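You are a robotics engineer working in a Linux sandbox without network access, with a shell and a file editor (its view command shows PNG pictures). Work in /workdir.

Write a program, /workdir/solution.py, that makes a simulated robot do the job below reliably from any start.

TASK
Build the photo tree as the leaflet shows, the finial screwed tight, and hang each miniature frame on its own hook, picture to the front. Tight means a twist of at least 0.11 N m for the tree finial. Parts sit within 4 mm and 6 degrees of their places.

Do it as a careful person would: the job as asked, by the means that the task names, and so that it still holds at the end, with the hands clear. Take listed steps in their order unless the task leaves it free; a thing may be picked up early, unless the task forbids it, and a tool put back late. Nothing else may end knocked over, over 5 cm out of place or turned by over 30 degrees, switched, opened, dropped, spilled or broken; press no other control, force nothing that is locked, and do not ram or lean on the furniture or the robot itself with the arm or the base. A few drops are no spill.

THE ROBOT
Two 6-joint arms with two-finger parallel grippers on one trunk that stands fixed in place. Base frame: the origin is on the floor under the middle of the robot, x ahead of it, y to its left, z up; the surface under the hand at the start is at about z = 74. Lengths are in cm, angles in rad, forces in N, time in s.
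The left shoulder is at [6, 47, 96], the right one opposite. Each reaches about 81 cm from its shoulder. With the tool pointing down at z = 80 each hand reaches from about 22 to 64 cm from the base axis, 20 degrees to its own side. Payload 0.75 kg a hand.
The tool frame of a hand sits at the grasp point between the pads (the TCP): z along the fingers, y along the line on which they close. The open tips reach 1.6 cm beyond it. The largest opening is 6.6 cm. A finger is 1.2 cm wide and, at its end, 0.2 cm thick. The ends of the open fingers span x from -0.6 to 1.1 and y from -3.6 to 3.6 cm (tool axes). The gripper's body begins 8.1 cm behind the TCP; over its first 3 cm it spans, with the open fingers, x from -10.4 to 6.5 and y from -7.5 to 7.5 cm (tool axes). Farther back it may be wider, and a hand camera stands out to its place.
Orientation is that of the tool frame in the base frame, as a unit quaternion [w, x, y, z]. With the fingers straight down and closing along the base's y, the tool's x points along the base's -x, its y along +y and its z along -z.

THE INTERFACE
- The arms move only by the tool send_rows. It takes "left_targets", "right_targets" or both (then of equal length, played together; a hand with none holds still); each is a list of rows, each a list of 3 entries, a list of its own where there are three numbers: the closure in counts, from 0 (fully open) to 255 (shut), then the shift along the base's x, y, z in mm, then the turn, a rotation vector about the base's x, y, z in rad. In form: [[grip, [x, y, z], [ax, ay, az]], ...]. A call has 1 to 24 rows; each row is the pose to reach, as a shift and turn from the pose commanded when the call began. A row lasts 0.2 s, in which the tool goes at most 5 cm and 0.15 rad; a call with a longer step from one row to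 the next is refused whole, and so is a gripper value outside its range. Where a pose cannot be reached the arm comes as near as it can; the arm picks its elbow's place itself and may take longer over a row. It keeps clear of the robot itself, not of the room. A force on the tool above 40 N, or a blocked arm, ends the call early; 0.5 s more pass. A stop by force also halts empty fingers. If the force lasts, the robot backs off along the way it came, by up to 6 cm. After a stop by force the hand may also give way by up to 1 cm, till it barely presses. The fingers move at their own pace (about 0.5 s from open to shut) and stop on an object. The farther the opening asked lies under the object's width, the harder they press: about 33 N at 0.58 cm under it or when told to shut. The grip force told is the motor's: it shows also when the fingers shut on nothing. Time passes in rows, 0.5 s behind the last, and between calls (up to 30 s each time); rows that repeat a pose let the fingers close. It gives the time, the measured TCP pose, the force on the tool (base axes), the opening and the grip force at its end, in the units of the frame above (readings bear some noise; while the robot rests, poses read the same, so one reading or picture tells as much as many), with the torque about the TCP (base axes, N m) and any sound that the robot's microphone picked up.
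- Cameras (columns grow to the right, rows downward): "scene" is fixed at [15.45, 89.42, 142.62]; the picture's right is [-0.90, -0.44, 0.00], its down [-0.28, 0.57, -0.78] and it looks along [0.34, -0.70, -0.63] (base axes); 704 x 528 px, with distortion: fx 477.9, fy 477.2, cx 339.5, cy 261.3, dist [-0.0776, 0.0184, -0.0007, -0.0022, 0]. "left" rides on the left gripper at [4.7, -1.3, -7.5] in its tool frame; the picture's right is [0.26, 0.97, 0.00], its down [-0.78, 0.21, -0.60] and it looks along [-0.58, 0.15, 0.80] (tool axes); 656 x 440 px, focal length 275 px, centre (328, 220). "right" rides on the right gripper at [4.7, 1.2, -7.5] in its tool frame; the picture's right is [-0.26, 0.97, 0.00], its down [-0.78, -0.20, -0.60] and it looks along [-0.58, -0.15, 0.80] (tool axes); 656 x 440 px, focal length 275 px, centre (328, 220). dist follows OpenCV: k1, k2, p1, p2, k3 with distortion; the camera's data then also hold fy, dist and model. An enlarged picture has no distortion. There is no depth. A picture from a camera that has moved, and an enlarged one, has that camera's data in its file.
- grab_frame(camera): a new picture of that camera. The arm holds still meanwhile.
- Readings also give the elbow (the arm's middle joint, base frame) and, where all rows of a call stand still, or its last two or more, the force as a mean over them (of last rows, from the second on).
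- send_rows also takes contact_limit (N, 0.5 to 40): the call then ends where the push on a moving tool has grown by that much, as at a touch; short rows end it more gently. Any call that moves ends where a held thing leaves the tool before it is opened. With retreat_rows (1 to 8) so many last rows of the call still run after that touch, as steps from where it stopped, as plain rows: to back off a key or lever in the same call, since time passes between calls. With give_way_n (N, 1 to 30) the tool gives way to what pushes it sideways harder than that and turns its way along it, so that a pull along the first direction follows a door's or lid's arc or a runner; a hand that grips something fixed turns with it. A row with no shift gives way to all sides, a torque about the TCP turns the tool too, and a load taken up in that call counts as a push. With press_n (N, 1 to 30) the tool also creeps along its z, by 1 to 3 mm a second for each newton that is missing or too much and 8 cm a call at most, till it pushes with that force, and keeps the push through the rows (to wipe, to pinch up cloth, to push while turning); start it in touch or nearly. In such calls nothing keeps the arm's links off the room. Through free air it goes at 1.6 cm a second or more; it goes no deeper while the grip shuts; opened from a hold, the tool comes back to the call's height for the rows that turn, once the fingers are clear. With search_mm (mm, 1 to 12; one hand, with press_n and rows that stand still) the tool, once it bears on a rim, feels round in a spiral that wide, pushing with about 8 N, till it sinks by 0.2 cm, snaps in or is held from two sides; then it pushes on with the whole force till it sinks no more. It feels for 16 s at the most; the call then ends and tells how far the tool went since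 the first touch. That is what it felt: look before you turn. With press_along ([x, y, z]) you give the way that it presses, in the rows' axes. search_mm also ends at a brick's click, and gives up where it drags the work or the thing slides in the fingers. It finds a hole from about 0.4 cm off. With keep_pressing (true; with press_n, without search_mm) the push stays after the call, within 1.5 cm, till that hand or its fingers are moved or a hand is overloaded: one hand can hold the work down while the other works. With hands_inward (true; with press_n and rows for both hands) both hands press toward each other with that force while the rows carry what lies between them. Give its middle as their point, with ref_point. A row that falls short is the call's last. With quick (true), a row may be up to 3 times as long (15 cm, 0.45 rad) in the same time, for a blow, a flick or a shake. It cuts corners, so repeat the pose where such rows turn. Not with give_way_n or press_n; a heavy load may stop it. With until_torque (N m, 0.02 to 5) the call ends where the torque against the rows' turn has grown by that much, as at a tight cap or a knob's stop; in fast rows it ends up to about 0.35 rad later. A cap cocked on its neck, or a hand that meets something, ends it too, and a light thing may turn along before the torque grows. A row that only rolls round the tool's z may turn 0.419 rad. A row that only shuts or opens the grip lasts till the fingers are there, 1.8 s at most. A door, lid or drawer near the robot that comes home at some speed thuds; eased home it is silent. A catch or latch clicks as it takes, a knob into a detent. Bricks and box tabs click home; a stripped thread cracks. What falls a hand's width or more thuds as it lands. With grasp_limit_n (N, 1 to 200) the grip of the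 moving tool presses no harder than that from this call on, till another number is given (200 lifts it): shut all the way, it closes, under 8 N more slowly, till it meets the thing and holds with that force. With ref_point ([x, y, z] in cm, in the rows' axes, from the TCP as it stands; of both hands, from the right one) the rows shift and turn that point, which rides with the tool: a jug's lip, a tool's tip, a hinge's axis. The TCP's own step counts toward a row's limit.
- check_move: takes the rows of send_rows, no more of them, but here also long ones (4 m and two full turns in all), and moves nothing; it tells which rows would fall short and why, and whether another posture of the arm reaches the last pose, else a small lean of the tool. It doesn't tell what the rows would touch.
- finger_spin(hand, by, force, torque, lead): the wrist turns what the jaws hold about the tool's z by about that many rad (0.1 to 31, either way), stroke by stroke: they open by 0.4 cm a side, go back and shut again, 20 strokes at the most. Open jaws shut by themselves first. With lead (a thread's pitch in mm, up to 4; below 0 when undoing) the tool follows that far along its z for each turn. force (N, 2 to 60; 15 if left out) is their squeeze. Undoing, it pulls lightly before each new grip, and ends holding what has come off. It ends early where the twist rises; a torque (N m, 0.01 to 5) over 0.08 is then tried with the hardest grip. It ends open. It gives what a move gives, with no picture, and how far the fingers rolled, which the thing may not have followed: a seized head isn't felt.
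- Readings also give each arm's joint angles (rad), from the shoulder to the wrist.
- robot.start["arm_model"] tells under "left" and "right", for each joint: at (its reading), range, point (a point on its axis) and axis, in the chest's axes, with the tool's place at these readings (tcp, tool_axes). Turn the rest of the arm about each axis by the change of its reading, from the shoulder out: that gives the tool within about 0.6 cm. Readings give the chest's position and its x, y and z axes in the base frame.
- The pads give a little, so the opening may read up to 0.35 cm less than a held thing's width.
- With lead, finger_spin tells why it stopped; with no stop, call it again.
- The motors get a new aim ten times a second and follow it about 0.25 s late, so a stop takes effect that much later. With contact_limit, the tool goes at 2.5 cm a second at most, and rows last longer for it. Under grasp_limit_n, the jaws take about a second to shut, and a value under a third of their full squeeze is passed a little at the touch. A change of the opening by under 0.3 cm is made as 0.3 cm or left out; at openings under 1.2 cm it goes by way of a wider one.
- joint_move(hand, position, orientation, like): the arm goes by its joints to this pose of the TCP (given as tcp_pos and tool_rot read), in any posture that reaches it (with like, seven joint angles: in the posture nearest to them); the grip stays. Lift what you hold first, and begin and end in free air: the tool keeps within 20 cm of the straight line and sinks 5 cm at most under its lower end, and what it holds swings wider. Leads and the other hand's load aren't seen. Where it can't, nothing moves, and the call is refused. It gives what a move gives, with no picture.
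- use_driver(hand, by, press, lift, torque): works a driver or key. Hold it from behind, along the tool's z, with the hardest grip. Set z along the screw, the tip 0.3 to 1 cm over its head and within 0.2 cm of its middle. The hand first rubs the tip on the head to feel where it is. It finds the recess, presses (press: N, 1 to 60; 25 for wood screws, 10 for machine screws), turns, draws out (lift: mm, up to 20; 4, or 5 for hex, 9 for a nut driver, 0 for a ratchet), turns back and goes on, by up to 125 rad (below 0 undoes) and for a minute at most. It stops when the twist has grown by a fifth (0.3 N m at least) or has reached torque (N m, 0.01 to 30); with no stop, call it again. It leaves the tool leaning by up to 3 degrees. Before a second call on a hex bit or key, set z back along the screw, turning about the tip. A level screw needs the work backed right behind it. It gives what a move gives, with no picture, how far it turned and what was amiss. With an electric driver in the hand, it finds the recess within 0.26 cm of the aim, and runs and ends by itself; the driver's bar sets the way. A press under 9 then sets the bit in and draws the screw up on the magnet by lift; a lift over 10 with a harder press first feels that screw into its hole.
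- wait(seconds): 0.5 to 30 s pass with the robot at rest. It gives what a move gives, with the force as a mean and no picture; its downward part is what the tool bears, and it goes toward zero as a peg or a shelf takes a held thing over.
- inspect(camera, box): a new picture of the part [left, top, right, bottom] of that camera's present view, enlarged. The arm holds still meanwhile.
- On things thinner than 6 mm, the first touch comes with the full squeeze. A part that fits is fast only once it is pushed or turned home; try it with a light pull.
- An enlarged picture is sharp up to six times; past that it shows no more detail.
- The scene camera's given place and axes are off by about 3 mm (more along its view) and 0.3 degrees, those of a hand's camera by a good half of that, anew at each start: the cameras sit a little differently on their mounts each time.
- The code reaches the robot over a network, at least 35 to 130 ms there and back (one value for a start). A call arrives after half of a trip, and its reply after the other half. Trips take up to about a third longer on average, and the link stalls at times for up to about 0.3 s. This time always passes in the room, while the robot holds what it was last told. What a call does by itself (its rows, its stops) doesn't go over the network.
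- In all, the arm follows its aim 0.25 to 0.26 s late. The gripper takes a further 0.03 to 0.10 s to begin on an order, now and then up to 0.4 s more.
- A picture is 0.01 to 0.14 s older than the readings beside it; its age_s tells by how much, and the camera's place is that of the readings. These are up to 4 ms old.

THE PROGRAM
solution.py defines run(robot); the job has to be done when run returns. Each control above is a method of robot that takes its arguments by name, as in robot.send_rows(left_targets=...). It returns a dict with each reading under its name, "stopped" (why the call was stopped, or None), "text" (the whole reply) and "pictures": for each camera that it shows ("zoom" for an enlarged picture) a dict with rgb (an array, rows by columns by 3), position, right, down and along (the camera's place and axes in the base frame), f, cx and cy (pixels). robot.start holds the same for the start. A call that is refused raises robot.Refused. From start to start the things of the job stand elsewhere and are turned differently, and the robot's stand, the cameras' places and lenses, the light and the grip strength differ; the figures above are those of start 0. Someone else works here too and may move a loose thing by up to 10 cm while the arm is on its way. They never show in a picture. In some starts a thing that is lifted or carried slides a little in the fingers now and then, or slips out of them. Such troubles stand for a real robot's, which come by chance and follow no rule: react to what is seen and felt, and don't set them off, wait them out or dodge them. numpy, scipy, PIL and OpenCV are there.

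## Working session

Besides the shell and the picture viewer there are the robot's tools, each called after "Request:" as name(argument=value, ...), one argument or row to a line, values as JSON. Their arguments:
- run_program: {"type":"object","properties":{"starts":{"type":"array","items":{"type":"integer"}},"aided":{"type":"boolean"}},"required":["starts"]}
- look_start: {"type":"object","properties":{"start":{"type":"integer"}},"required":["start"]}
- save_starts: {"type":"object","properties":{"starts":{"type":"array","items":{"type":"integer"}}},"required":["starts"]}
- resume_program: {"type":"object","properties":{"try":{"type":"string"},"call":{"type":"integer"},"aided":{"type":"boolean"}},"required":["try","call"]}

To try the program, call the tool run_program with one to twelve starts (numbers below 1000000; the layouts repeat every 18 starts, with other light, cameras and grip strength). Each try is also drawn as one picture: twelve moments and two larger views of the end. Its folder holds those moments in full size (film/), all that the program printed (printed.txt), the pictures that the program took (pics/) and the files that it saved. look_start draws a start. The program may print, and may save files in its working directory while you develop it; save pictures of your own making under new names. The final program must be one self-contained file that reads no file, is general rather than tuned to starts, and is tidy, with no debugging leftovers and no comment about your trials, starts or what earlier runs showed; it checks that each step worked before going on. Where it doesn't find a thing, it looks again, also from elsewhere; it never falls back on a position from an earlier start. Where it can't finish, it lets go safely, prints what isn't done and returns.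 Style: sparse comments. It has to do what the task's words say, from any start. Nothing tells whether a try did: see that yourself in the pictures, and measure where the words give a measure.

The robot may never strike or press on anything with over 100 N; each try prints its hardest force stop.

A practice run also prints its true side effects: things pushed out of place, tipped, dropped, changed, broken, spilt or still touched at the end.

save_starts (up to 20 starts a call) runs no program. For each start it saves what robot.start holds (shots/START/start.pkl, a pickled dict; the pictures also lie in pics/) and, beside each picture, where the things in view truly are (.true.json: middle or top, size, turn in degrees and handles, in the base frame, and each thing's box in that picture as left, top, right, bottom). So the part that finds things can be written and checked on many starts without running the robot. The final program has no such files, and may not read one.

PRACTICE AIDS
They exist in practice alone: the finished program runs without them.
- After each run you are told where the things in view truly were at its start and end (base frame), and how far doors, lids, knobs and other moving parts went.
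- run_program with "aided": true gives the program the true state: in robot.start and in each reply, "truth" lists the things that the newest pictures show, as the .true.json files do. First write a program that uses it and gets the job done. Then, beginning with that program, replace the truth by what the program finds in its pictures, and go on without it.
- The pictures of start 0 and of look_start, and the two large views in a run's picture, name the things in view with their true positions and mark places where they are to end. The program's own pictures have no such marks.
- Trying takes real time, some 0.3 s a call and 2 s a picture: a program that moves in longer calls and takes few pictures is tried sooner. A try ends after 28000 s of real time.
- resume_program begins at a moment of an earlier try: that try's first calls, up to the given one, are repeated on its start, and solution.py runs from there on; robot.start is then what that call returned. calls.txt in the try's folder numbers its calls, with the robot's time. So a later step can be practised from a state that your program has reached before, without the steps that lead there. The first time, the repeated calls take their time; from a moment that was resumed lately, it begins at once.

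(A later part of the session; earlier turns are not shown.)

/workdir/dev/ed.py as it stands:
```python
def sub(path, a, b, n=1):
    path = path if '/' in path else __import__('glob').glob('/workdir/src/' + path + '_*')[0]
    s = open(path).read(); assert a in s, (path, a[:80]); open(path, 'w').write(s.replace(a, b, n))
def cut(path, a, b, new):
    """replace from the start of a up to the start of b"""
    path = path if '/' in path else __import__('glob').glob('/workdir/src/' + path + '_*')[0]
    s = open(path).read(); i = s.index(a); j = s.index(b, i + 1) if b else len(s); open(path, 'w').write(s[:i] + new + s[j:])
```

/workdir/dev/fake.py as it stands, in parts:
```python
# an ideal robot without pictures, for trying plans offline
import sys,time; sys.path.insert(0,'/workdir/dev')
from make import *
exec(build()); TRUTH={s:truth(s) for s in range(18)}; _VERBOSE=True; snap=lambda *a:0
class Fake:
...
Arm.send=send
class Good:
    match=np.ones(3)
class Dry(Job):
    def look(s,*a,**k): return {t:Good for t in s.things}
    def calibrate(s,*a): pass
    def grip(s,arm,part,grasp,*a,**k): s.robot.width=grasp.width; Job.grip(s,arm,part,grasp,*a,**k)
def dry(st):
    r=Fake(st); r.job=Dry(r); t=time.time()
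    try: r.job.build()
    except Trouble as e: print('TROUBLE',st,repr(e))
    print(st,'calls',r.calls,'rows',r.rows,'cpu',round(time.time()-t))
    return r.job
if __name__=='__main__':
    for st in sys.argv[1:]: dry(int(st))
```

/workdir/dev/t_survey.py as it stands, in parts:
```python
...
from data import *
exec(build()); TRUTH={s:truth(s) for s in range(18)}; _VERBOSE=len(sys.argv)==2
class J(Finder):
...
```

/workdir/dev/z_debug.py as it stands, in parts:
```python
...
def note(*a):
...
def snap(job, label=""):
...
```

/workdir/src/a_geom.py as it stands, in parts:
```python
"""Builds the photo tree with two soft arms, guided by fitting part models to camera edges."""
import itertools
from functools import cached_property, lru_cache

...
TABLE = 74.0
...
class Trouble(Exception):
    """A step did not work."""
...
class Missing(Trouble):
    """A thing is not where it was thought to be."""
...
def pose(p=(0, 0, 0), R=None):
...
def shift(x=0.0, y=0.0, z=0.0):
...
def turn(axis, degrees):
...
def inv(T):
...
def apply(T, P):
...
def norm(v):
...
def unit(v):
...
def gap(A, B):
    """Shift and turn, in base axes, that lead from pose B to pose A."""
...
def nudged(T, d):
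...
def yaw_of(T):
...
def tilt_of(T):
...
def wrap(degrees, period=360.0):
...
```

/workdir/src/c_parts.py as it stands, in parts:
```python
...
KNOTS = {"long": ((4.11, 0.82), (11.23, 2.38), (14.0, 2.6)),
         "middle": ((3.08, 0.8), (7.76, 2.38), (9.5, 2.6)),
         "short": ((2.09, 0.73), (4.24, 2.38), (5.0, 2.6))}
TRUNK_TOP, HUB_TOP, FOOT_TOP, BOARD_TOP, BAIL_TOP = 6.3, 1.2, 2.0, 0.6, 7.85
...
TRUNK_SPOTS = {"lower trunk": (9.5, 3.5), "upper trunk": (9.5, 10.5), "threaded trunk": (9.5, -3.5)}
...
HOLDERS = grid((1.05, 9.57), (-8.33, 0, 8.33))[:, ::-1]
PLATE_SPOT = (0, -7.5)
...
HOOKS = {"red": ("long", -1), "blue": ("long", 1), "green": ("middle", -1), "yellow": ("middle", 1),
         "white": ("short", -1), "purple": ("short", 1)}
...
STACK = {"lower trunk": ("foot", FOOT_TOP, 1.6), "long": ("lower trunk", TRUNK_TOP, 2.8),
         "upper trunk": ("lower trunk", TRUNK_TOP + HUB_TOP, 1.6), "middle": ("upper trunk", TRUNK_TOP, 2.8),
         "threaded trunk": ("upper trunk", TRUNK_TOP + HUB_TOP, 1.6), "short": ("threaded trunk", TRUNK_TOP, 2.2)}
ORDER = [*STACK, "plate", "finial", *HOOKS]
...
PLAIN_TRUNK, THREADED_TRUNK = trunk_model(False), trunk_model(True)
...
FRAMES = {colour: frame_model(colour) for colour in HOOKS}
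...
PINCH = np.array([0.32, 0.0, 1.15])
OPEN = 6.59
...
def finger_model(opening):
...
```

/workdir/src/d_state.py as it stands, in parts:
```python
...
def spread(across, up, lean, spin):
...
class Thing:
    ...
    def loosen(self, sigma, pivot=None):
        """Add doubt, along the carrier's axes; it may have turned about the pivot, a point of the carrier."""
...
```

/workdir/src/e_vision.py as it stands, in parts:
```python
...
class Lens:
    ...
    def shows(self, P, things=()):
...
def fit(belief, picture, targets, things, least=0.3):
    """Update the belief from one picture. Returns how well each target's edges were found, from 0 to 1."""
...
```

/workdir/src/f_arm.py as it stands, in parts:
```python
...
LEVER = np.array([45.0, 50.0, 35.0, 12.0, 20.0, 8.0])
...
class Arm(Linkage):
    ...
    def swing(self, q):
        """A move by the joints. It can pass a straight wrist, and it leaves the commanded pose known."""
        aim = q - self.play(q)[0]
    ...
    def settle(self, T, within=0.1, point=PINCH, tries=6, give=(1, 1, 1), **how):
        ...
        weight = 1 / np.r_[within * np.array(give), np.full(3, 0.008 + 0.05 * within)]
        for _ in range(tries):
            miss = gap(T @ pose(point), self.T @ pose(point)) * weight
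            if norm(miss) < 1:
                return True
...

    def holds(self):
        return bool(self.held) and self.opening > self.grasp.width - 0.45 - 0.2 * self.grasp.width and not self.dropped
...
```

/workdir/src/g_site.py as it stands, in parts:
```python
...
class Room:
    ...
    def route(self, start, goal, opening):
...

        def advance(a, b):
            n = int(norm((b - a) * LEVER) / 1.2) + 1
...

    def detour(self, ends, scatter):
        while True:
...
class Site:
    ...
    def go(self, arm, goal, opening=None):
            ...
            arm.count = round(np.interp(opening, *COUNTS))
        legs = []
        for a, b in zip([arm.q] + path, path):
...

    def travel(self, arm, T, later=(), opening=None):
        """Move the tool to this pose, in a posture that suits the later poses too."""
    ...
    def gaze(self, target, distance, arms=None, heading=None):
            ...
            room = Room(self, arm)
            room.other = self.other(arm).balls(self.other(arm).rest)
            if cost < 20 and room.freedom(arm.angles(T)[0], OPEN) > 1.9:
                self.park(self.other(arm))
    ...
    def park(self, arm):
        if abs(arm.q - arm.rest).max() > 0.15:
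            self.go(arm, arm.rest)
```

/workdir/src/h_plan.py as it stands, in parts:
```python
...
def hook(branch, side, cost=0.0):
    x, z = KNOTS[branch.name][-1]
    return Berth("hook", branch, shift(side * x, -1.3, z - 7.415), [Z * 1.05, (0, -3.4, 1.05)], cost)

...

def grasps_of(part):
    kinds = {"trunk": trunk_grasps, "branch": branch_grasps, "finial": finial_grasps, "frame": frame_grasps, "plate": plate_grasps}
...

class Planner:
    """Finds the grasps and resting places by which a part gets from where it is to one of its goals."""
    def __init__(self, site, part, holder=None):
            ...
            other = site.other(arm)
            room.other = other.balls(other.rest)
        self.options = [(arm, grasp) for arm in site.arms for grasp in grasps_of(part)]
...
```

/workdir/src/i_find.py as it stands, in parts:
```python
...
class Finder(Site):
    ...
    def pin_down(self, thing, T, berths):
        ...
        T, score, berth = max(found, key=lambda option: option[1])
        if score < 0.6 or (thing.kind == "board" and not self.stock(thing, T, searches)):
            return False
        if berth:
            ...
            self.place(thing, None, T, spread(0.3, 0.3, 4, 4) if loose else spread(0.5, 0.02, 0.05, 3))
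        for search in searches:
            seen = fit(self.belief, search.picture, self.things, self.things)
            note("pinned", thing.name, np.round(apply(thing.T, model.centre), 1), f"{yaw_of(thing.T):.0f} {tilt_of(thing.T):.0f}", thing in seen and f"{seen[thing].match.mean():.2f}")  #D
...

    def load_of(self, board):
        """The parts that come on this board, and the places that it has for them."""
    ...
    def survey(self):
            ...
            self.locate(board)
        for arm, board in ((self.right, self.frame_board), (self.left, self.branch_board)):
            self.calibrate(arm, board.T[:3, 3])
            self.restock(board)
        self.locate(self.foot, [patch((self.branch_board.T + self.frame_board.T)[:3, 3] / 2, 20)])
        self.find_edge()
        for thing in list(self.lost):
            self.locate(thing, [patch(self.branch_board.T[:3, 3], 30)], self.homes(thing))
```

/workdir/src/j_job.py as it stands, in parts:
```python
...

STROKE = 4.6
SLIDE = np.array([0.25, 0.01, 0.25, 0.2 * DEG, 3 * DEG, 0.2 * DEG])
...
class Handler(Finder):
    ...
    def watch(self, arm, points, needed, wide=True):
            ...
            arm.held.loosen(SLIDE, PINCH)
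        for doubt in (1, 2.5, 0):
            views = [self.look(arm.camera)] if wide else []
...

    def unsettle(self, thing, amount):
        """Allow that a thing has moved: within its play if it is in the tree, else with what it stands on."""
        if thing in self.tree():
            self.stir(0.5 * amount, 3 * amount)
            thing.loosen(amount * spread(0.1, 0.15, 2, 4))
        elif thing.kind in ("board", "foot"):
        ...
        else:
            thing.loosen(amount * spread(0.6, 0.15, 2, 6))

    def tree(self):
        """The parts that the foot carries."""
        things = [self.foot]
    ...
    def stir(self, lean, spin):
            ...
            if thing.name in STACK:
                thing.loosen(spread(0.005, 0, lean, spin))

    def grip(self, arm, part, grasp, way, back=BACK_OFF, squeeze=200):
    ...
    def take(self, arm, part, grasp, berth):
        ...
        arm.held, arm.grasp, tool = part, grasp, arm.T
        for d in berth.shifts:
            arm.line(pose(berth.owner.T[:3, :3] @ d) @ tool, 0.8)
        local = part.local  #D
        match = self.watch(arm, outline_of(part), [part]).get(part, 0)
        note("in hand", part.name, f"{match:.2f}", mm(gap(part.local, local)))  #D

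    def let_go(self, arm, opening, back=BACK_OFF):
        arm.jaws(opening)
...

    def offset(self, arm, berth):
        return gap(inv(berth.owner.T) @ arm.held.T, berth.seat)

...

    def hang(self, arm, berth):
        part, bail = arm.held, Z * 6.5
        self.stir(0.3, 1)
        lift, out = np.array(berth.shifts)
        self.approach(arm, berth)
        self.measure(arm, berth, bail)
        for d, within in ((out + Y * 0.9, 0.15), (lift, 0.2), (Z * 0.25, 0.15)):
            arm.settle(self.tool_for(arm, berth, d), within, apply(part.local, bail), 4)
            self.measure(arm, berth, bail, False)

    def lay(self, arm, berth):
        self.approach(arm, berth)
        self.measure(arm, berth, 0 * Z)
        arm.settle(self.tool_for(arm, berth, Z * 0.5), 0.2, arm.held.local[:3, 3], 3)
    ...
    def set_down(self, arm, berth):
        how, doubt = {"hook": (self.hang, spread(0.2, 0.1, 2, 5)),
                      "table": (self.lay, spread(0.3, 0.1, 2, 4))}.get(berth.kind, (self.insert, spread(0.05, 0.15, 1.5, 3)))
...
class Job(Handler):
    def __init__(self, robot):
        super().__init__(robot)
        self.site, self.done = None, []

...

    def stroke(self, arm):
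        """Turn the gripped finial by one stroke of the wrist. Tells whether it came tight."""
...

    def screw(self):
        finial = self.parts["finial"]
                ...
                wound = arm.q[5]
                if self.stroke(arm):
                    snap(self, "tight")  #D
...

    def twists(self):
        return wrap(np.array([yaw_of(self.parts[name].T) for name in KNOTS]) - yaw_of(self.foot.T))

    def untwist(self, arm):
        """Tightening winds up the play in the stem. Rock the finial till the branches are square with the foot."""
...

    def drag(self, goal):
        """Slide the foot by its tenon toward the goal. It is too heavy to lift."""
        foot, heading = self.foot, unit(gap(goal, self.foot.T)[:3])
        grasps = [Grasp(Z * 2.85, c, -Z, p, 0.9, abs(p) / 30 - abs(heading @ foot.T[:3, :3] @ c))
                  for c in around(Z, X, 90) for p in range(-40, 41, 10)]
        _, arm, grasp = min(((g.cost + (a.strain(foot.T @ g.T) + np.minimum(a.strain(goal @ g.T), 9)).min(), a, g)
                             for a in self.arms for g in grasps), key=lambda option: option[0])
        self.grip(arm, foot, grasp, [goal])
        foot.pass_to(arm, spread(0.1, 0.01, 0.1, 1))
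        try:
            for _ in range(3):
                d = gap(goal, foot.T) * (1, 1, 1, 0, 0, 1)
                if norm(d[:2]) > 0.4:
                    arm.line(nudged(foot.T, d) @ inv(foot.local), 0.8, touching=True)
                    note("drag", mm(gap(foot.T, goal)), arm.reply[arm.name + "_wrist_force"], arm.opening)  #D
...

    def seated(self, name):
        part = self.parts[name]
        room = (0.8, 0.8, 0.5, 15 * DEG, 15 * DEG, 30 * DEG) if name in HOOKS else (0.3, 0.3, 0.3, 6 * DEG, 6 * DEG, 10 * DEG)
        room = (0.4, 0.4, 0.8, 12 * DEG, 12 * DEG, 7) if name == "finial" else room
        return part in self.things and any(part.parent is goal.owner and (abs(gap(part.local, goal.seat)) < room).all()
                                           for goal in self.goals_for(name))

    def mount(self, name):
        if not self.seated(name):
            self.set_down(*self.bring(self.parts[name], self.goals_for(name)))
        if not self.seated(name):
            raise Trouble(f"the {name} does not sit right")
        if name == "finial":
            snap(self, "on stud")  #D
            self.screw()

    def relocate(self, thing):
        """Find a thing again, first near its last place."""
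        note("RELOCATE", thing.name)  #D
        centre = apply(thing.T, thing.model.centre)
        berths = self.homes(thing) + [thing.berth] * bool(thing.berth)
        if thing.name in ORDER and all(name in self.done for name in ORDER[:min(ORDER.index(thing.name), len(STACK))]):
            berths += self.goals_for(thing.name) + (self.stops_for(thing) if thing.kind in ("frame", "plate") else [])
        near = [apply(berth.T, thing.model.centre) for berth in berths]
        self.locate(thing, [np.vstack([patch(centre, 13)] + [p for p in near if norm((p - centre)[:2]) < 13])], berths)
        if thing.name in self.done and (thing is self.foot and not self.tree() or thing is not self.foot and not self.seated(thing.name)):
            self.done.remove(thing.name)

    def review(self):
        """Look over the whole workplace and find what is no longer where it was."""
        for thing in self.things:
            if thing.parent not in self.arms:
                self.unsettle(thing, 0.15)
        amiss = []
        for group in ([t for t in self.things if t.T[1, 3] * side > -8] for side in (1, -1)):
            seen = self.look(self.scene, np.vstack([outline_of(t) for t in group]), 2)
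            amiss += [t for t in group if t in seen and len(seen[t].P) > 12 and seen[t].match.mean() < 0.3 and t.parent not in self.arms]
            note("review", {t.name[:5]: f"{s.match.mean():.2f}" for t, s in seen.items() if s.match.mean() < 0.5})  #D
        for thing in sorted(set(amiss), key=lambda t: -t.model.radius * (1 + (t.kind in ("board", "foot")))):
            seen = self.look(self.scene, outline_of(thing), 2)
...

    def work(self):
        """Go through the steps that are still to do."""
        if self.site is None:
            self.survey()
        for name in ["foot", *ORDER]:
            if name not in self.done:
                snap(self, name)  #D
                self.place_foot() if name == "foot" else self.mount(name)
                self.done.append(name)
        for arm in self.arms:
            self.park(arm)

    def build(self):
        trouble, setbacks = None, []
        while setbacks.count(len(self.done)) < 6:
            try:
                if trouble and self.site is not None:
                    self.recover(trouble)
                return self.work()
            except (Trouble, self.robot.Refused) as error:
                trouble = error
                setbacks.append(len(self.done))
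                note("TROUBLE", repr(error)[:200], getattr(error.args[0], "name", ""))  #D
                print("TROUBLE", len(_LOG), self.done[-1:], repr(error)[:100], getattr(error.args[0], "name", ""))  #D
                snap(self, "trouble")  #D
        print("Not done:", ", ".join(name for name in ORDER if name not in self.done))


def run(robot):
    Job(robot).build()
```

```bash
cd /workdir; cat > /tmp/e.py <<'E'
import sys; sys.path.insert(0,'/workdir/dev')
from ed import *
# --- routes with pure wrist flips
cut('g','        def advance(a, b):','    def detour','''        def free(a, b):
            """The share of the straight way from a to b that is free."""
            n = int(norm((b - a) * LEVER) / 1.2) + 1
            for i in range(1, n + 1):
                q = a + (b - a) * i / n
                needed = min(1.5, (tight - 0.2 - 0.15 * abs(tight) + 0.12 * norm((ends - q) * LEVER)).min())
                if self.freedom(q, opening) < needed:
                    return (i - 1) / n
            return 1

        def advance(a, b):
            """Postures from a toward b, as far as the way is free. The wrist passes straight with the other joints still."""
            stops, path = [b], [a]
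            if a[4] * b[4] < 0:
                straight = a + (b - a) * a[4] / (a[4] - b[4])
                stops = [straight + np.eye(6)[4] * np.copysign(0.22, q[4]) for q in (a, b)] + stops
            for stop in stops:
                share = free(path[-1], stop)
                if share < 1:
                    return path[1:] + [path[-1] + (stop - path[-1]) * share * (stop[4] * path[-1][4] > 0)]
                path.append(stop)
            return path[1:]

        def grow(tree, target):
            branch = tree[norm((np.array([path[-1] for path in tree]) - target) * LEVER).argmin()]
            tree.append(branch + advance(branch[-1], target))
            return tree[-1]

        trees = [[[start]], [[goal]]]
        for k in range(1500):
            near = grow(trees[k % 2], self.detour(ends, min(3 + k / 10, 14)) if k else goal)
            far = grow(trees[1 - k % 2], near[-1])
            if far[-1] is near[-1]:
                path, out = (near + far[-2::-1])[::1 - 2 * (k % 2)], [start]
                while len(path) > 1:
                    ways = ((i, advance(path[0], path[i])) for i in range(len(path) - 1, 1, -1))
                    i, way = next(((i, way) for i, way in ways if way[-1] is path[i]), (1, path[1:2]))
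                    out, path = out + way, path[i:]
                return out[1:]
        raise Trouble(f"no free way for the {self.arm.name} arm")

''')
cut('g','        legs = []','    def travel','''        last = ([arm.q] + path)[-2]
        slow = min(2.0 / (norm((goal - last) * LEVER) + 1e-6), 0.5)
        arm.drive([q for q in path[:-1] for _ in range(2)] + [goal + (last - goal) * slow * k for k in (1, 0.3, 0)])

''')
sub('g','''            room.other = self.other(arm).balls(self.other(arm).rest)
''','''            room.other = self.other(arm).balls(self.other(arm).parked())
''')
sub('g','''        if abs(arm.q - arm.rest).max() > 0.15:
            self.go(arm, arm.rest)''','''        if abs(arm.q - arm.parked()).max() > 0.15:
            self.go(arm, arm.rest)''')
sub('h','other.balls(other.rest)','other.balls(other.parked())')
sub('f','''    def holds(self''','''    def parked(self):
        """The posture in which the arm waits. With a part in hand it stays where it is."""
        return self.q if self.held else self.rest

    def holds(self''')
sub('f','''It can pass a straight wrist, and it leaves the commanded pose known.''','''It leaves the commanded pose known.''')
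sub('f','''        for _ in range(tries):
            miss = gap(T @ pose(point), self.T @ pose(point)) * weight
            if norm(miss) < 1:''','''        for k in range(tries):
            miss = gap(T @ pose(point), self.T @ pose(point)) * weight
            if norm(miss) < 1 + 0.12 * k:''')
# --- finding
sub('i','''        if score < 0.6 or (thing.kind == "board" and not self.stock(thing, T, searches)):
            return False''','''        least = 0.45 if thing.kind == "foot" else 0.6 if berth or len(searches) > 1 else 0.68
        if score < least or (thing.kind == "board" and not self.stock(thing, T, searches)):
            return False''')
cut('i','''        for search in searches:
            seen = fit(''','    def load_of','''        sights = [fit(self.belief, search.picture, self.things, self.things).get(thing) for search in searches]
        note("pinned", thing.name, np.round(apply(thing.T, model.centre), 1), f"{yaw_of(thing.T):.0f} {tilt_of(thing.T):.0f}", [s and round(float(s.match.mean()), 2) for s in sights])  #D
        if thing.kind != "board" and max(s.match.mean() if s else 0 for s in sights) < 0.5:
            self.lose(thing)
        return thing in self.things

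''')
cut('i','        for arm, board in ((self.right','        self.locate(self.foot','''        self.calibrate(self.right, self.frame_board.T[:3, 3])
        self.calibrate(self.left, self.branch_board.T[:3, 3])
        self.restock(self.branch_board)
''')
sub('i','''            self.locate(thing, [patch(self.branch_board.T[:3, 3], 30)], self.homes(thing))''','''            board = self.frame_board if thing.kind in ("frame", "plate") else self.branch_board
            self.locate(thing, [patch(board.T[:3, 3], 30)], self.homes(thing))''')
# --- grasps
cut('h','def grasps_of','class Planner','''def foot_grasps(part):
    return [Grasp(Z * 2.85, c, -Z, p, 0.9, abs(p) / 30) for c in around(Z, X, 90) for p in range(-40, 61, 10)]


def grasps_of(part):
    """The grasps for a part as it lies, raised a little where the fingertips would reach under it."""
    kinds = {"trunk": trunk_grasps, "branch": branch_grasps, "finial": finial_grasps, "frame": frame_grasps,
             "plate": plate_grasps, "foot": foot_grasps}
    grasps, up = kinds[part.kind](part), part.T[2, :3]
    floor = (part.model.points @ up).min() + 0.14
    for grasp in grasps:
        lack = floor - (apply(grasp.T, finger_model(round(grasp.wide, 1)).points) @ up).min()
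        if 0 < lack < 0.65:
            grasp.T, grasp.cost = pose(up * lack) @ grasp.T, grasp.cost + 4 * lack
    return grasps


''')
sub('h','''Berth("hook", branch, shift(side * x, -1.3, z - 7.415), [Z * 1.05, (0, -3.4, 1.05)], cost)''','''Berth("hook", branch, shift(side * x, -1.3, z - 7.415), [Z * 1.05, np.array([0, -3.4, 1.05])], cost)''')
# --- handling
sub('j','STROKE = 4.6','STROKE = 4.2\nBAIL = Z * BAIL_TOP')
cut('j','        for doubt in (1, 2.5, 0):','    def unsettle','''        for doubt in (0.6, 2, 0):
            views = [self.look(arm.camera)] if wide else []
            views.append(self.look(arm.camera, points))
            if self.lens(self.scene).shows(points).mean() > 0.3:
                views.append(self.look(self.scene, points))
            marks = {thing: [view[thing].match.mean() for view in views if thing in view and len(view[thing].P) > 14] for thing in needed}
            weak, wide = [thing for thing in needed if min(marks[thing], default=1) < 0.35], True
            if not weak:
                break
            note("WEAK", [(t.name, np.round(marks[t], 2)) for t in weak])  #D
            for thing in weak:
                if thing is arm.held:
                    thing.loosen(3 * doubt * SLIDE, PINCH)
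                else:
                    self.unsettle(thing, doubt)
        for thing in weak:
            if np.mean(marks[thing]) < 0.42:
                raise Missing(thing)
        return {thing: min(mark, default=9) for thing, mark in marks.items()}  #D

''')
sub('j','''            self.stir(0.5 * amount, 3 * amount)
            thing.loosen(amount * spread(0.1, 0.15, 2, 4))''','''            self.stir(1.2 * amount, 3 * amount)
            thing.loosen(amount * spread(0.1, 0.15, 1, 3))''')
sub('j','''            thing.loosen(amount * spread(0.6, 0.15, 2, 6))
''','''            thing.loosen(amount * spread(0.6, 0.15, 2, 6))
            if thing.parent in (self.branch_board, self.frame_board):
                self.unsettle(thing.parent, amount / 2)
''')
sub('j','''                thing.loosen(spread(0.005, 0, lean, spin))
''','''                thing.loosen(spread(0.005, 0.01 * lean, lean, spin))
            elif thing.kind == "frame":
                thing.loosen(spread(0.02, 0, 1.5 * lean, spin), apply(thing.local, BAIL))

    def follow_tree(self, arm):
        """A frame's weight can tip the stem over to the end of its play, or back."""
        self.stir(2, 1.5)
        self.look(self.scene, np.vstack([outline_of(thing) for thing in self.tree()]))
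        self.look(arm.camera)
        note("tree", np.round((inv(self.foot.T) @ self.parts["finial"].T)[:2, 3], 2), self.twists())  #D
''')
sub('j','''        for d in berth.shifts:
            arm.line(pose(berth.owner.T[:3, :3] @ d) @ tool, 0.8)
        local = part.local  #D
''','''        if berth.kind == "hook":
            self.unhook(arm, berth)
        else:
            arm.line(pose(berth.owner.T[:3, :3] @ berth.shifts[0]) @ tool, 0.8)
            if berth.owner in (self.branch_board, self.frame_board):
                self.unsettle(berth.owner, 0.2)
        local = part.local  #D
''')
sub('j','''    def let_go(self''','''    def unhook(self, arm, berth):
        lift, out = berth.shifts
        for _ in range(4):
            arm.settle(self.tool_for(arm, berth, lift), 0.2, apply(arm.held.local, BAIL), 2)
            self.follow_tree(arm)
            self.measure(arm, berth, BAIL, False)
            if self.offset(arm, berth, BAIL)[2] > 0.75:
                break
        arm.line(self.tool_for(arm, berth, out), 0.8)

    def let_go(self''')
sub('j','''        match = self.watch(arm, outline_of(part), [part]).get(part, 0)
        note("left"''','''        if berth.kind == "hook":
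            self.follow_tree(arm)
        match = self.watch(arm, outline_of(part), [part]).get(part, 0)
        note("left"''')
sub('j','''    def offset(self, arm, berth):
        return gap(inv(berth.owner.T) @ arm.held.T, berth.seat)''','''    def offset(self, arm, berth, point=0 * Z):
        return gap(inv(berth.owner.T) @ arm.held.T @ pose(point), berth.seat @ pose(point))''')
cut('j','    def hang','    def lay','''    def hang(self, arm, berth):
        lift, out = berth.shifts
        self.approach(arm, berth)
        self.stir(0.7, 1)
        self.measure(arm, berth, BAIL - Z)
        for d, within in ((out + Y * 0.9, 0.15), (lift, 0.2), (Z * 0.15, 0.15)):
            arm.settle(self.tool_for(arm, berth, d), within, apply(arm.held.local, BAIL), 4)
            self.stir(0.2, 0.3)
            self.measure(arm, berth, BAIL - Z, False)
            if (abs(self.offset(arm, berth, BAIL)[:3] - d) > (0.45, 0.7, 0.5)).any():
                raise Trouble(f"the {arm.held.name} frame misses its hook")

''')
sub('j','spread(0.2, 0.1, 2, 5)','spread(0.15, 0.1, 0.5, 4)')
cut('j','    def stroke','    def screw','''    def stroke(self, arm, steps):
        """Turn the gripped finial by one stroke of the wrist. Tells whether it came tight."""
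        twists = [0, 0]
        for _ in range(steps):
            arm.roll(STROKE / steps, 0.1 / steps)
            twists.append(arm.twist())
            if twists[-1] > 0.26 or min(twists[-3:]) > 0.17:
                note("tight", np.round(twists[2:], 2))  #D
                return True
        note("stroke", np.round(twists[2:], 2), arm.opening)  #D
        return False

''')
sub('j','if self.stroke(arm):','if self.stroke(arm, 3 if finial.local[2, 3] > TRUNK_TOP + HUB_TOP + 0.2 else 15):')
cut('j','    def drag','        foot.pass_to','''    def drag(self, goal):
        """Slide the foot by its tenon toward the goal. It is too heavy to lift."""
        foot, d = self.foot, gap(goal, self.foot.T)
        start, *stops = [Berth("table", self.table, inv(self.table.T) @ nudged(foot.T, d * share), [0 * Z], 15 * (1 - share))
                         for share in (0, 1, 0.8, 0.6, 0.4, 0.2)]
        planner = Planner(self, foot)
        for _, grasp in planner.options:
            grasp.cost -= abs(unit(d[:3]) @ (foot.T @ grasp.T)[:3, 1])
        found = planner.plan(start, stops)
        if not found:
            raise Trouble("the foot is out of reach")
        arm, grasp, goal = *found[:2], found[2].T
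        self.grip(arm, foot, grasp, [goal])
''')
cut('j','    def seated','    def mount','''    def seated(self, name):
        part, point = self.parts[name], pose(BAIL if name in HOOKS else 0 * Z)
        room = {"frame": (0.5, 1.3, 0.5, 20, 20, 35), "finial": (0.4, 0.4, 0.8, 12, 12, 360)}.get(part.kind, (0.3, 0.3, 0.3, 6, 6, 10))
        return part in self.things and any(
            part.parent is goal.owner and (abs(gap(part.local @ point, goal.seat @ point)) < room * spread(1, 1, 1, 1)).all()
            for goal in self.goals_for(name))

    def square_up(self):
        """Take the tree by its finial and set the stem upright, the branches square with the foot."""
        finial = self.parts["finial"]
        _, arm, grasp = self.spinner(finial.T)
        self.grip(arm, finial, grasp, [], 2.6, squeeze=24)
        try:
            tool = inv(finial.T) @ arm.T
            for name, (_, height, _) in STACK.items():
                self.parts[name].local = shift(z=height) @ turn(Z, yaw_of(self.parts[name].local))
            arm.settle(finial.T @ tool, 0.15, tries=3, touching=True)
            self.untwist(arm)
        finally:
            self.let_go(arm, grasp.wide + 0.7, 2.6)
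        self.follow_tree(arm)

    def inspect(self):
        """Look the finished tree over from two sides. Tells whether it stands as it should."""
        self.stir(1, 1.5)
        self.review()
        self.look(self.gaze(apply(self.foot.T, 16 * Z), 28) or self.scene)
        for arm in self.arms:
            self.park(arm)
        self.look(self.scene, np.vstack([outline_of(thing) for thing in self.tree()]))
        self.done = [name for name in self.done if name not in HOOKS or self.seated(name)]
        top = inv(self.foot.T) @ self.parts["finial"].T
        note("FINAL", np.round(top[:2, 3], 2), self.twists(), self.done[-6:])  #D
        if norm(top[:2, 3]) > 0.3 or abs(self.twists()).max() > 3.5:
            self.square_up()
            return False
        return set(ORDER) <= set(self.done)

''')
cut('j','    def work','def run','''    def work(self):
        """Go through the steps that are still to do."""
        for name in ["foot", *ORDER]:
            if name not in self.done:
                snap(self, name)  #D
                self.place_foot() if name == "foot" else self.mount(name)
                self.done.append(name)
        for arm in self.arms:
            self.park(arm)

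    def give_up(self):
        for arm in self.arms:
            with contextlib.suppress(Trouble, self.robot.Refused):
                if arm.held:
                    self.set_down(*self.bring(arm.held, self.free_spots(arm.held)))
            with contextlib.suppress(Trouble, self.robot.Refused):
                if arm.held:
                    self.let_go(arm, OPEN, 2)
                self.park(arm)
        print("Not done:", ", ".join(name for name in ORDER if name not in self.done) or "the tree does not stand square")

    def build(self):
        trouble, setbacks = None, []
        while setbacks.count(len(self.done)) < 6:
            try:
                if not self.surveyed:
                    self.survey()
                elif trouble:
                    self.recover(trouble)
                self.surveyed, trouble = True, None
                self.work()
                if self.inspect():
                    return
            except (Trouble, self.robot.Refused) as error:
                trouble = error
                note("TROUBLE", repr(error)[:200], getattr(error.args[0], "name", ""))  #D
                print("TROUBLE", _BASE + len(_LOG), self.done[-1:], getattr(error.args[0], "name", repr(error)[:100]))  #D
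                snap(self, "trouble")  #D
            setbacks.append(len(self.done))
        self.give_up()


''')
sub('j','self.site, self.done = None, []','self.surveyed, self.site, self.done = False, None, []')
sub('a','import itertools\n','import contextlib\nimport itertools\n')
sub('j','''    def twists(self):
        return wrap(np.array([yaw_of(self.parts[name].T) for name in KNOTS]) - yaw_of(self.foot.T))

''','')
sub('j','''    def follow_tree''','''    def twists(self):
        return wrap(np.array([yaw_of(self.parts[name].T) for name in KNOTS]) - yaw_of(self.foot.T))

    def follow_tree''')
E
python3 /tmp/e.py; cat > /tmp/e2.py <<'E'
import sys; sys.path.insert(0,'/workdir/dev')
from ed import *
cut('/workdir/dev/fake.py','class Good','def dry','''class Good:
    match=np.ones(30); P=match
class Dry(Job):
    def look(s,*a,**k): return {t:Good for t in s.things}
    def gaze(s,*a,**k): return None
    def grip(s,arm,part,grasp,*a,**k): s.robot.width=grasp.width; Job.grip(s,arm,part,grasp,*a,**k)
    def survey(s):
        t=TRUTH[s.robot.start['_layout']]; z=np.zeros(6)
        def at(k,m,tilt=0):
            R=turn(Z,t[k]['yaw'])@turn(X,tilt); return pose(np.array(t[k]['centre'])-R[:3,:3]@m.centre,R)
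        k=at('threaded trunk piece',THREADED_TRUNK)@inv(shift(*TRUNK_SPOTS['threaded trunk'],BOARD_TOP)); k[2,3]=TABLE; s.place(s.branch_board,None,k,z)
        k=at('red miniature frame',FRAMES['red'])@inv(shift(*HOLDERS[1],BOARD_TOP)); k[2,3]=TABLE; s.place(s.frame_board,None,k,z)
        for n,a in TRUNK_SPOTS.items(): s.place(s.parts[n],s.branch_board,shift(*a,BOARD_TOP),z)
        for n,a in zip(("purple","red","green","blue","yellow","white","plate"),[*HOLDERS,PLATE_SPOT]): s.place(s.parts[n],s.frame_board,shift(*a,BOARD_TOP),z)
        for n,k in (('foot','tree foot'),('finial','tree finial'),*[(n,n+' branch') for n in KNOTS]):
            tilt=t[k]['tilt']; s.place(s.parts[n],None,at(k,s.parts[n].model,-113 if tilt==113 else tilt),z)
        s.table.local[:2,3]=s.foot.T[:2,3]-(25,0)
''')
sub('/workdir/dev/fake.py','_VERBOSE=True','_VERBOSE=len(sys.argv)==2')
sub('/workdir/dev/fake.py',"""    print(st,'calls',r.calls""","""    print(st,np.round(r.job.foot.T[:2,3],1),[l.split('plan ')[1][:32]+l[-5:] for l in _NOTES if ' plan ' in l and ('goal' not in l or float(l.split()[-1])>4)][::2],'calls',r.calls""")
sub('/workdir/dev/fake.py',"r=Fake(st);","_NOTES.clear(); r=Fake(st);")
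E
python3 /tmp/e2.py; export OMP_NUM_THREADS=1; (timeout 570 python3 dev/fake.py 14 12 13 0 > /tmp/a1 2>&1 &  timeout 570 python3 dev/fake.py 17 7 5 2 > /tmp/a2 2>&1; wait); cat /tmp/a1 /tmp/a2 | cut -c1-400
```

```text
TROUBLE 0 [] Trouble('the foot is out of reach')
TROUBLE 0 [] Trouble('the foot is out of reach')
TROUBLE 0 [] Trouble('the foot is out of reach')
TROUBLE 0 [] Trouble('the foot is out of reach')
TROUBLE 0 [] Trouble('the foot is out of reach')
TROUBLE 0 [] Trouble('the foot is out of reach')
Not done: lower trunk, long, upper trunk, middle, threaded trunk, short, plate, finial, red, blue, green, yellow, white, purple
14 [60. -3.] [] calls 4 rows 45 cpu 6
Traceback (most recent call last):
  File "/workdir/dev/fake.py", line 48, in <module>
    for st in sys.argv[1:]: dry(int(st))
                            ~~~^^^^^^^^^
  File "/workdir/dev/fake.py", line 43, in dry
    try: r.job.build()
         ~~~~~~~~~~~^^
  File "<string>", line 2144, in build
  File "<string>", line 2119, in work
  File "<string>", line 2020, in place_foot
  File "<string>", line 1858, in free_spots
TypeError: can't multiply sequence by non-int of type 'numpy.bool'
TROUBLE 0 ['middle'] Trouble('no way to handle the threaded trunk')
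TROUBLE 0 ['middle'] Trouble('no way to handle the threaded trunk')
TROUBLE 0 ['middle'] Trouble('no way to handle the threaded trunk')
TROUBLE 0 ['middle'] Trouble('no way to handle the threaded trunk')
TROUBLE 0 ['middle'] Trouble('no way to handle the threaded trunk')
TROUBLE 0 ['middle'] Trouble('no way to handle the threaded trunk')
Not done: threaded trunk, short, plate, finial, red, blue, green, yellow, white, purple
17 [36.5  6. ] [] calls 100 rows 714 cpu 94
7 [36.5  6. ] ["red right ('hook', array([37.2, ] 5.2"] calls 273 rows 2241 cpu 137
5 [36.5  6. ] ['short left goal [ 0.3   0.87 -0.] 4.7', "red right ('hook', array([37.2, ] 4.9"] calls 280 rows 2323 cpu 105
2 [36.5  6. ] ['short left goal [ 0.3   0.87  0.] 5.6', "red right ('hook', array([37.2, ] 4.9"] calls 282 rows 2379 cpu 44
```

```bash
cd /workdir && ls -la . src dev && wc -l src/*.py && cat notes.txt 2>/dev/null | head -50; ls runs | tail -20
```

```text
.:
total 136
drwxr-xr-x  8 agent agent   4096 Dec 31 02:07 .
drwxr-xr-x 22 root  root    4096 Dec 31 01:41 ..
drwxr-xr-x  2 agent agent   4096 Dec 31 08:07 dev
drwxr-xr-x  2 agent agent   4096 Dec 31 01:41 pics
drwxr-xr-x 54 agent agent   4096 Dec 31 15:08 runs
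drwxr-xr-x 38 agent agent   4096 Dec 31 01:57 shots
-rw-r--r--  1 agent agent 105872 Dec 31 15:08 solution.py
drwxr-xr-x  2 agent agent   4096 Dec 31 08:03 src
drwxr-xr-x  3 agent agent   4096 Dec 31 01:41 start0

dev:
total 204
drwxr-xr-x 2 agent agent  4096 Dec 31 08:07 .
drwxr-xr-x 8 agent agent  4096 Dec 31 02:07 ..
-rw-r--r-- 1 agent agent   311 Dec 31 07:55 all_truth.py
-rw-r--r-- 1 agent agent  3965 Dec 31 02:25 b_models_old.py
-rw-r--r-- 1 agent agent   792 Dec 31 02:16 calib_an.py
-rw-r--r-- 1 agent agent   824 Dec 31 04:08 calls.py
-rw-r--r-- 1 agent agent  2029 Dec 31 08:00 colours.py
-rw-r--r-- 1 agent agent   451 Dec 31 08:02 colours2.py
-rw-r--r-- 1 agent agent  1002 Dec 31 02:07 common.py
-rw-r--r-- 1 agent agent  2763 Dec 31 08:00 data.py
-rw-r--r-- 1 agent agent  1325 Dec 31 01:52 e1.py
-rw-r--r-- 1 agent agent   759 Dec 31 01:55 e2.py
-rw-r--r-- 1 agent agent  1930 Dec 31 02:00 e3.py
-rw-r--r-- 1 agent agent  2399 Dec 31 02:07 e4.py
-rw-r--r-- 1 agent agent   525 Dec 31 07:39 ed.py
-rw-r--r-- 1 agent agent  3388 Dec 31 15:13 fake.py
-rw-r--r-- 1 agent agent  2301 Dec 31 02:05 kin0.py
-rw-r--r-- 1 agent agent  2472 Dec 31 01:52 lib0.py
-rw-r--r-- 1 agent agent  1394 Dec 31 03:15 make.py
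-rw-r--r-- 1 agent agent  1573 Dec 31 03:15 maps.py
-rw-r--r-- 1 agent agent   925 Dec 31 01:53 mont.py
-rw-r--r-- 1 agent agent   820 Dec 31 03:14 palm_view.py
-rw-r--r-- 1 agent agent  5979 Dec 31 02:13 parts0.py
-rw-r--r-- 1 agent agent  1157 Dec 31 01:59 pnp.py
-rw-r--r-- 1 agent agent   891 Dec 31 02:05 servo_an.py
-rw-r--r-- 1 agent agent  1408 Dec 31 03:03 show.py
-rw-r--r-- 1 agent agent   460 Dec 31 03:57 sites.py
-rw-r--r-- 1 agent agent  1684 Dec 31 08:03 t_search.py
-rw-r--r-- 1 agent agent  1112 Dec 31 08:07 t_survey.py
-rw-r--r-- 1 agent agent  7934 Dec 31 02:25 vis0.py
-rw-r--r-- 1 agent agent   874 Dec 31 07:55 vis_check.py
-rw-r--r-- 1 agent agent   566 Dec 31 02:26 viz.py
-rw-r--r-- 1 agent agent  6697 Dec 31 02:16 world4.pkl
-rw-r--r-- 1 agent agent  1286 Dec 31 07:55 x_collect.py
-rw-r--r-- 1 agent agent   995 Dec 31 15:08 x_flip.py
-rw-r--r-- 1 agent agent   705 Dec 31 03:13 x_palm.py
-rw-r--r-- 1 agent agent  1103 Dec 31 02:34 x_servo.py
-rw-r--r-- 1 agent agent   620 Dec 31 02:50 x_settle.py
-rw-r--r-- 1 agent agent  1516 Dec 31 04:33 x_spin.py
-rw-r--r-- 1 agent agent   953 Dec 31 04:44 x_spin2.py
-rw-r--r-- 1 agent agent   876 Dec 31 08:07 x_survey.py
-rw-r--r-- 1 agent agent 22790 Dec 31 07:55 x_truth.py
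-rw-r--r-- 1 agent agent  3079 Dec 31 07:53 z_debug.py

src:
total 132
drwxr-xr-x 2 agent agent  4096 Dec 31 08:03 .
drwxr-xr-x 8 agent agent  4096 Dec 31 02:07 ..
-rw-r--r-- 1 agent agent  2683 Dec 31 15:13 a_geom.py
-rw-r--r-- 1 agent agent  7592 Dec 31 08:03 b_models.py
-rw-r--r-- 1 agent agent  5234 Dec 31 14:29 c_parts.py
-rw-r--r-- 1 agent agent  3023 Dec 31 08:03 d_state.py
-rw-r--r-- 1 agent agent  8414 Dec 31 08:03 e_vision.py
-rw-r--r-- 1 agent agent  7227 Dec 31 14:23 e_wide.py
-rw-r--r-- 1 agent agent 14872 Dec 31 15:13 f_arm.py
-rw-r--r-- 1 agent agent 11436 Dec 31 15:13 g_site.py
-rw-r--r-- 1 agent agent  8260 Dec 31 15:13 h_plan.py
-rw-r--r-- 1 agent agent 10598 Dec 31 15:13 i_find.py
-rw-r--r-- 1 agent agent 27957 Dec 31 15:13 j_job.py
   121 src/a_geom.py
   147 src/b_models.py
    96 src/c_parts.py
    78 src/d_state.py
   173 src/e_vision.py
   111 src/e_wide.py
   299 src/f_arm.py
   219 src/g_site.py
   180 src/h_plan.py
   177 src/i_find.py
   556 src/j_job.py
  2157 total
028_start21
028_start23
028_start26
028_start29
028_start33
028_start7
029_start0
029_start12
029_start13
029_start17
029_start23
029_start26
030_start11
030_start14
030_start3
030_start4
030_start5
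030_start9
031_start4
031_start5
```

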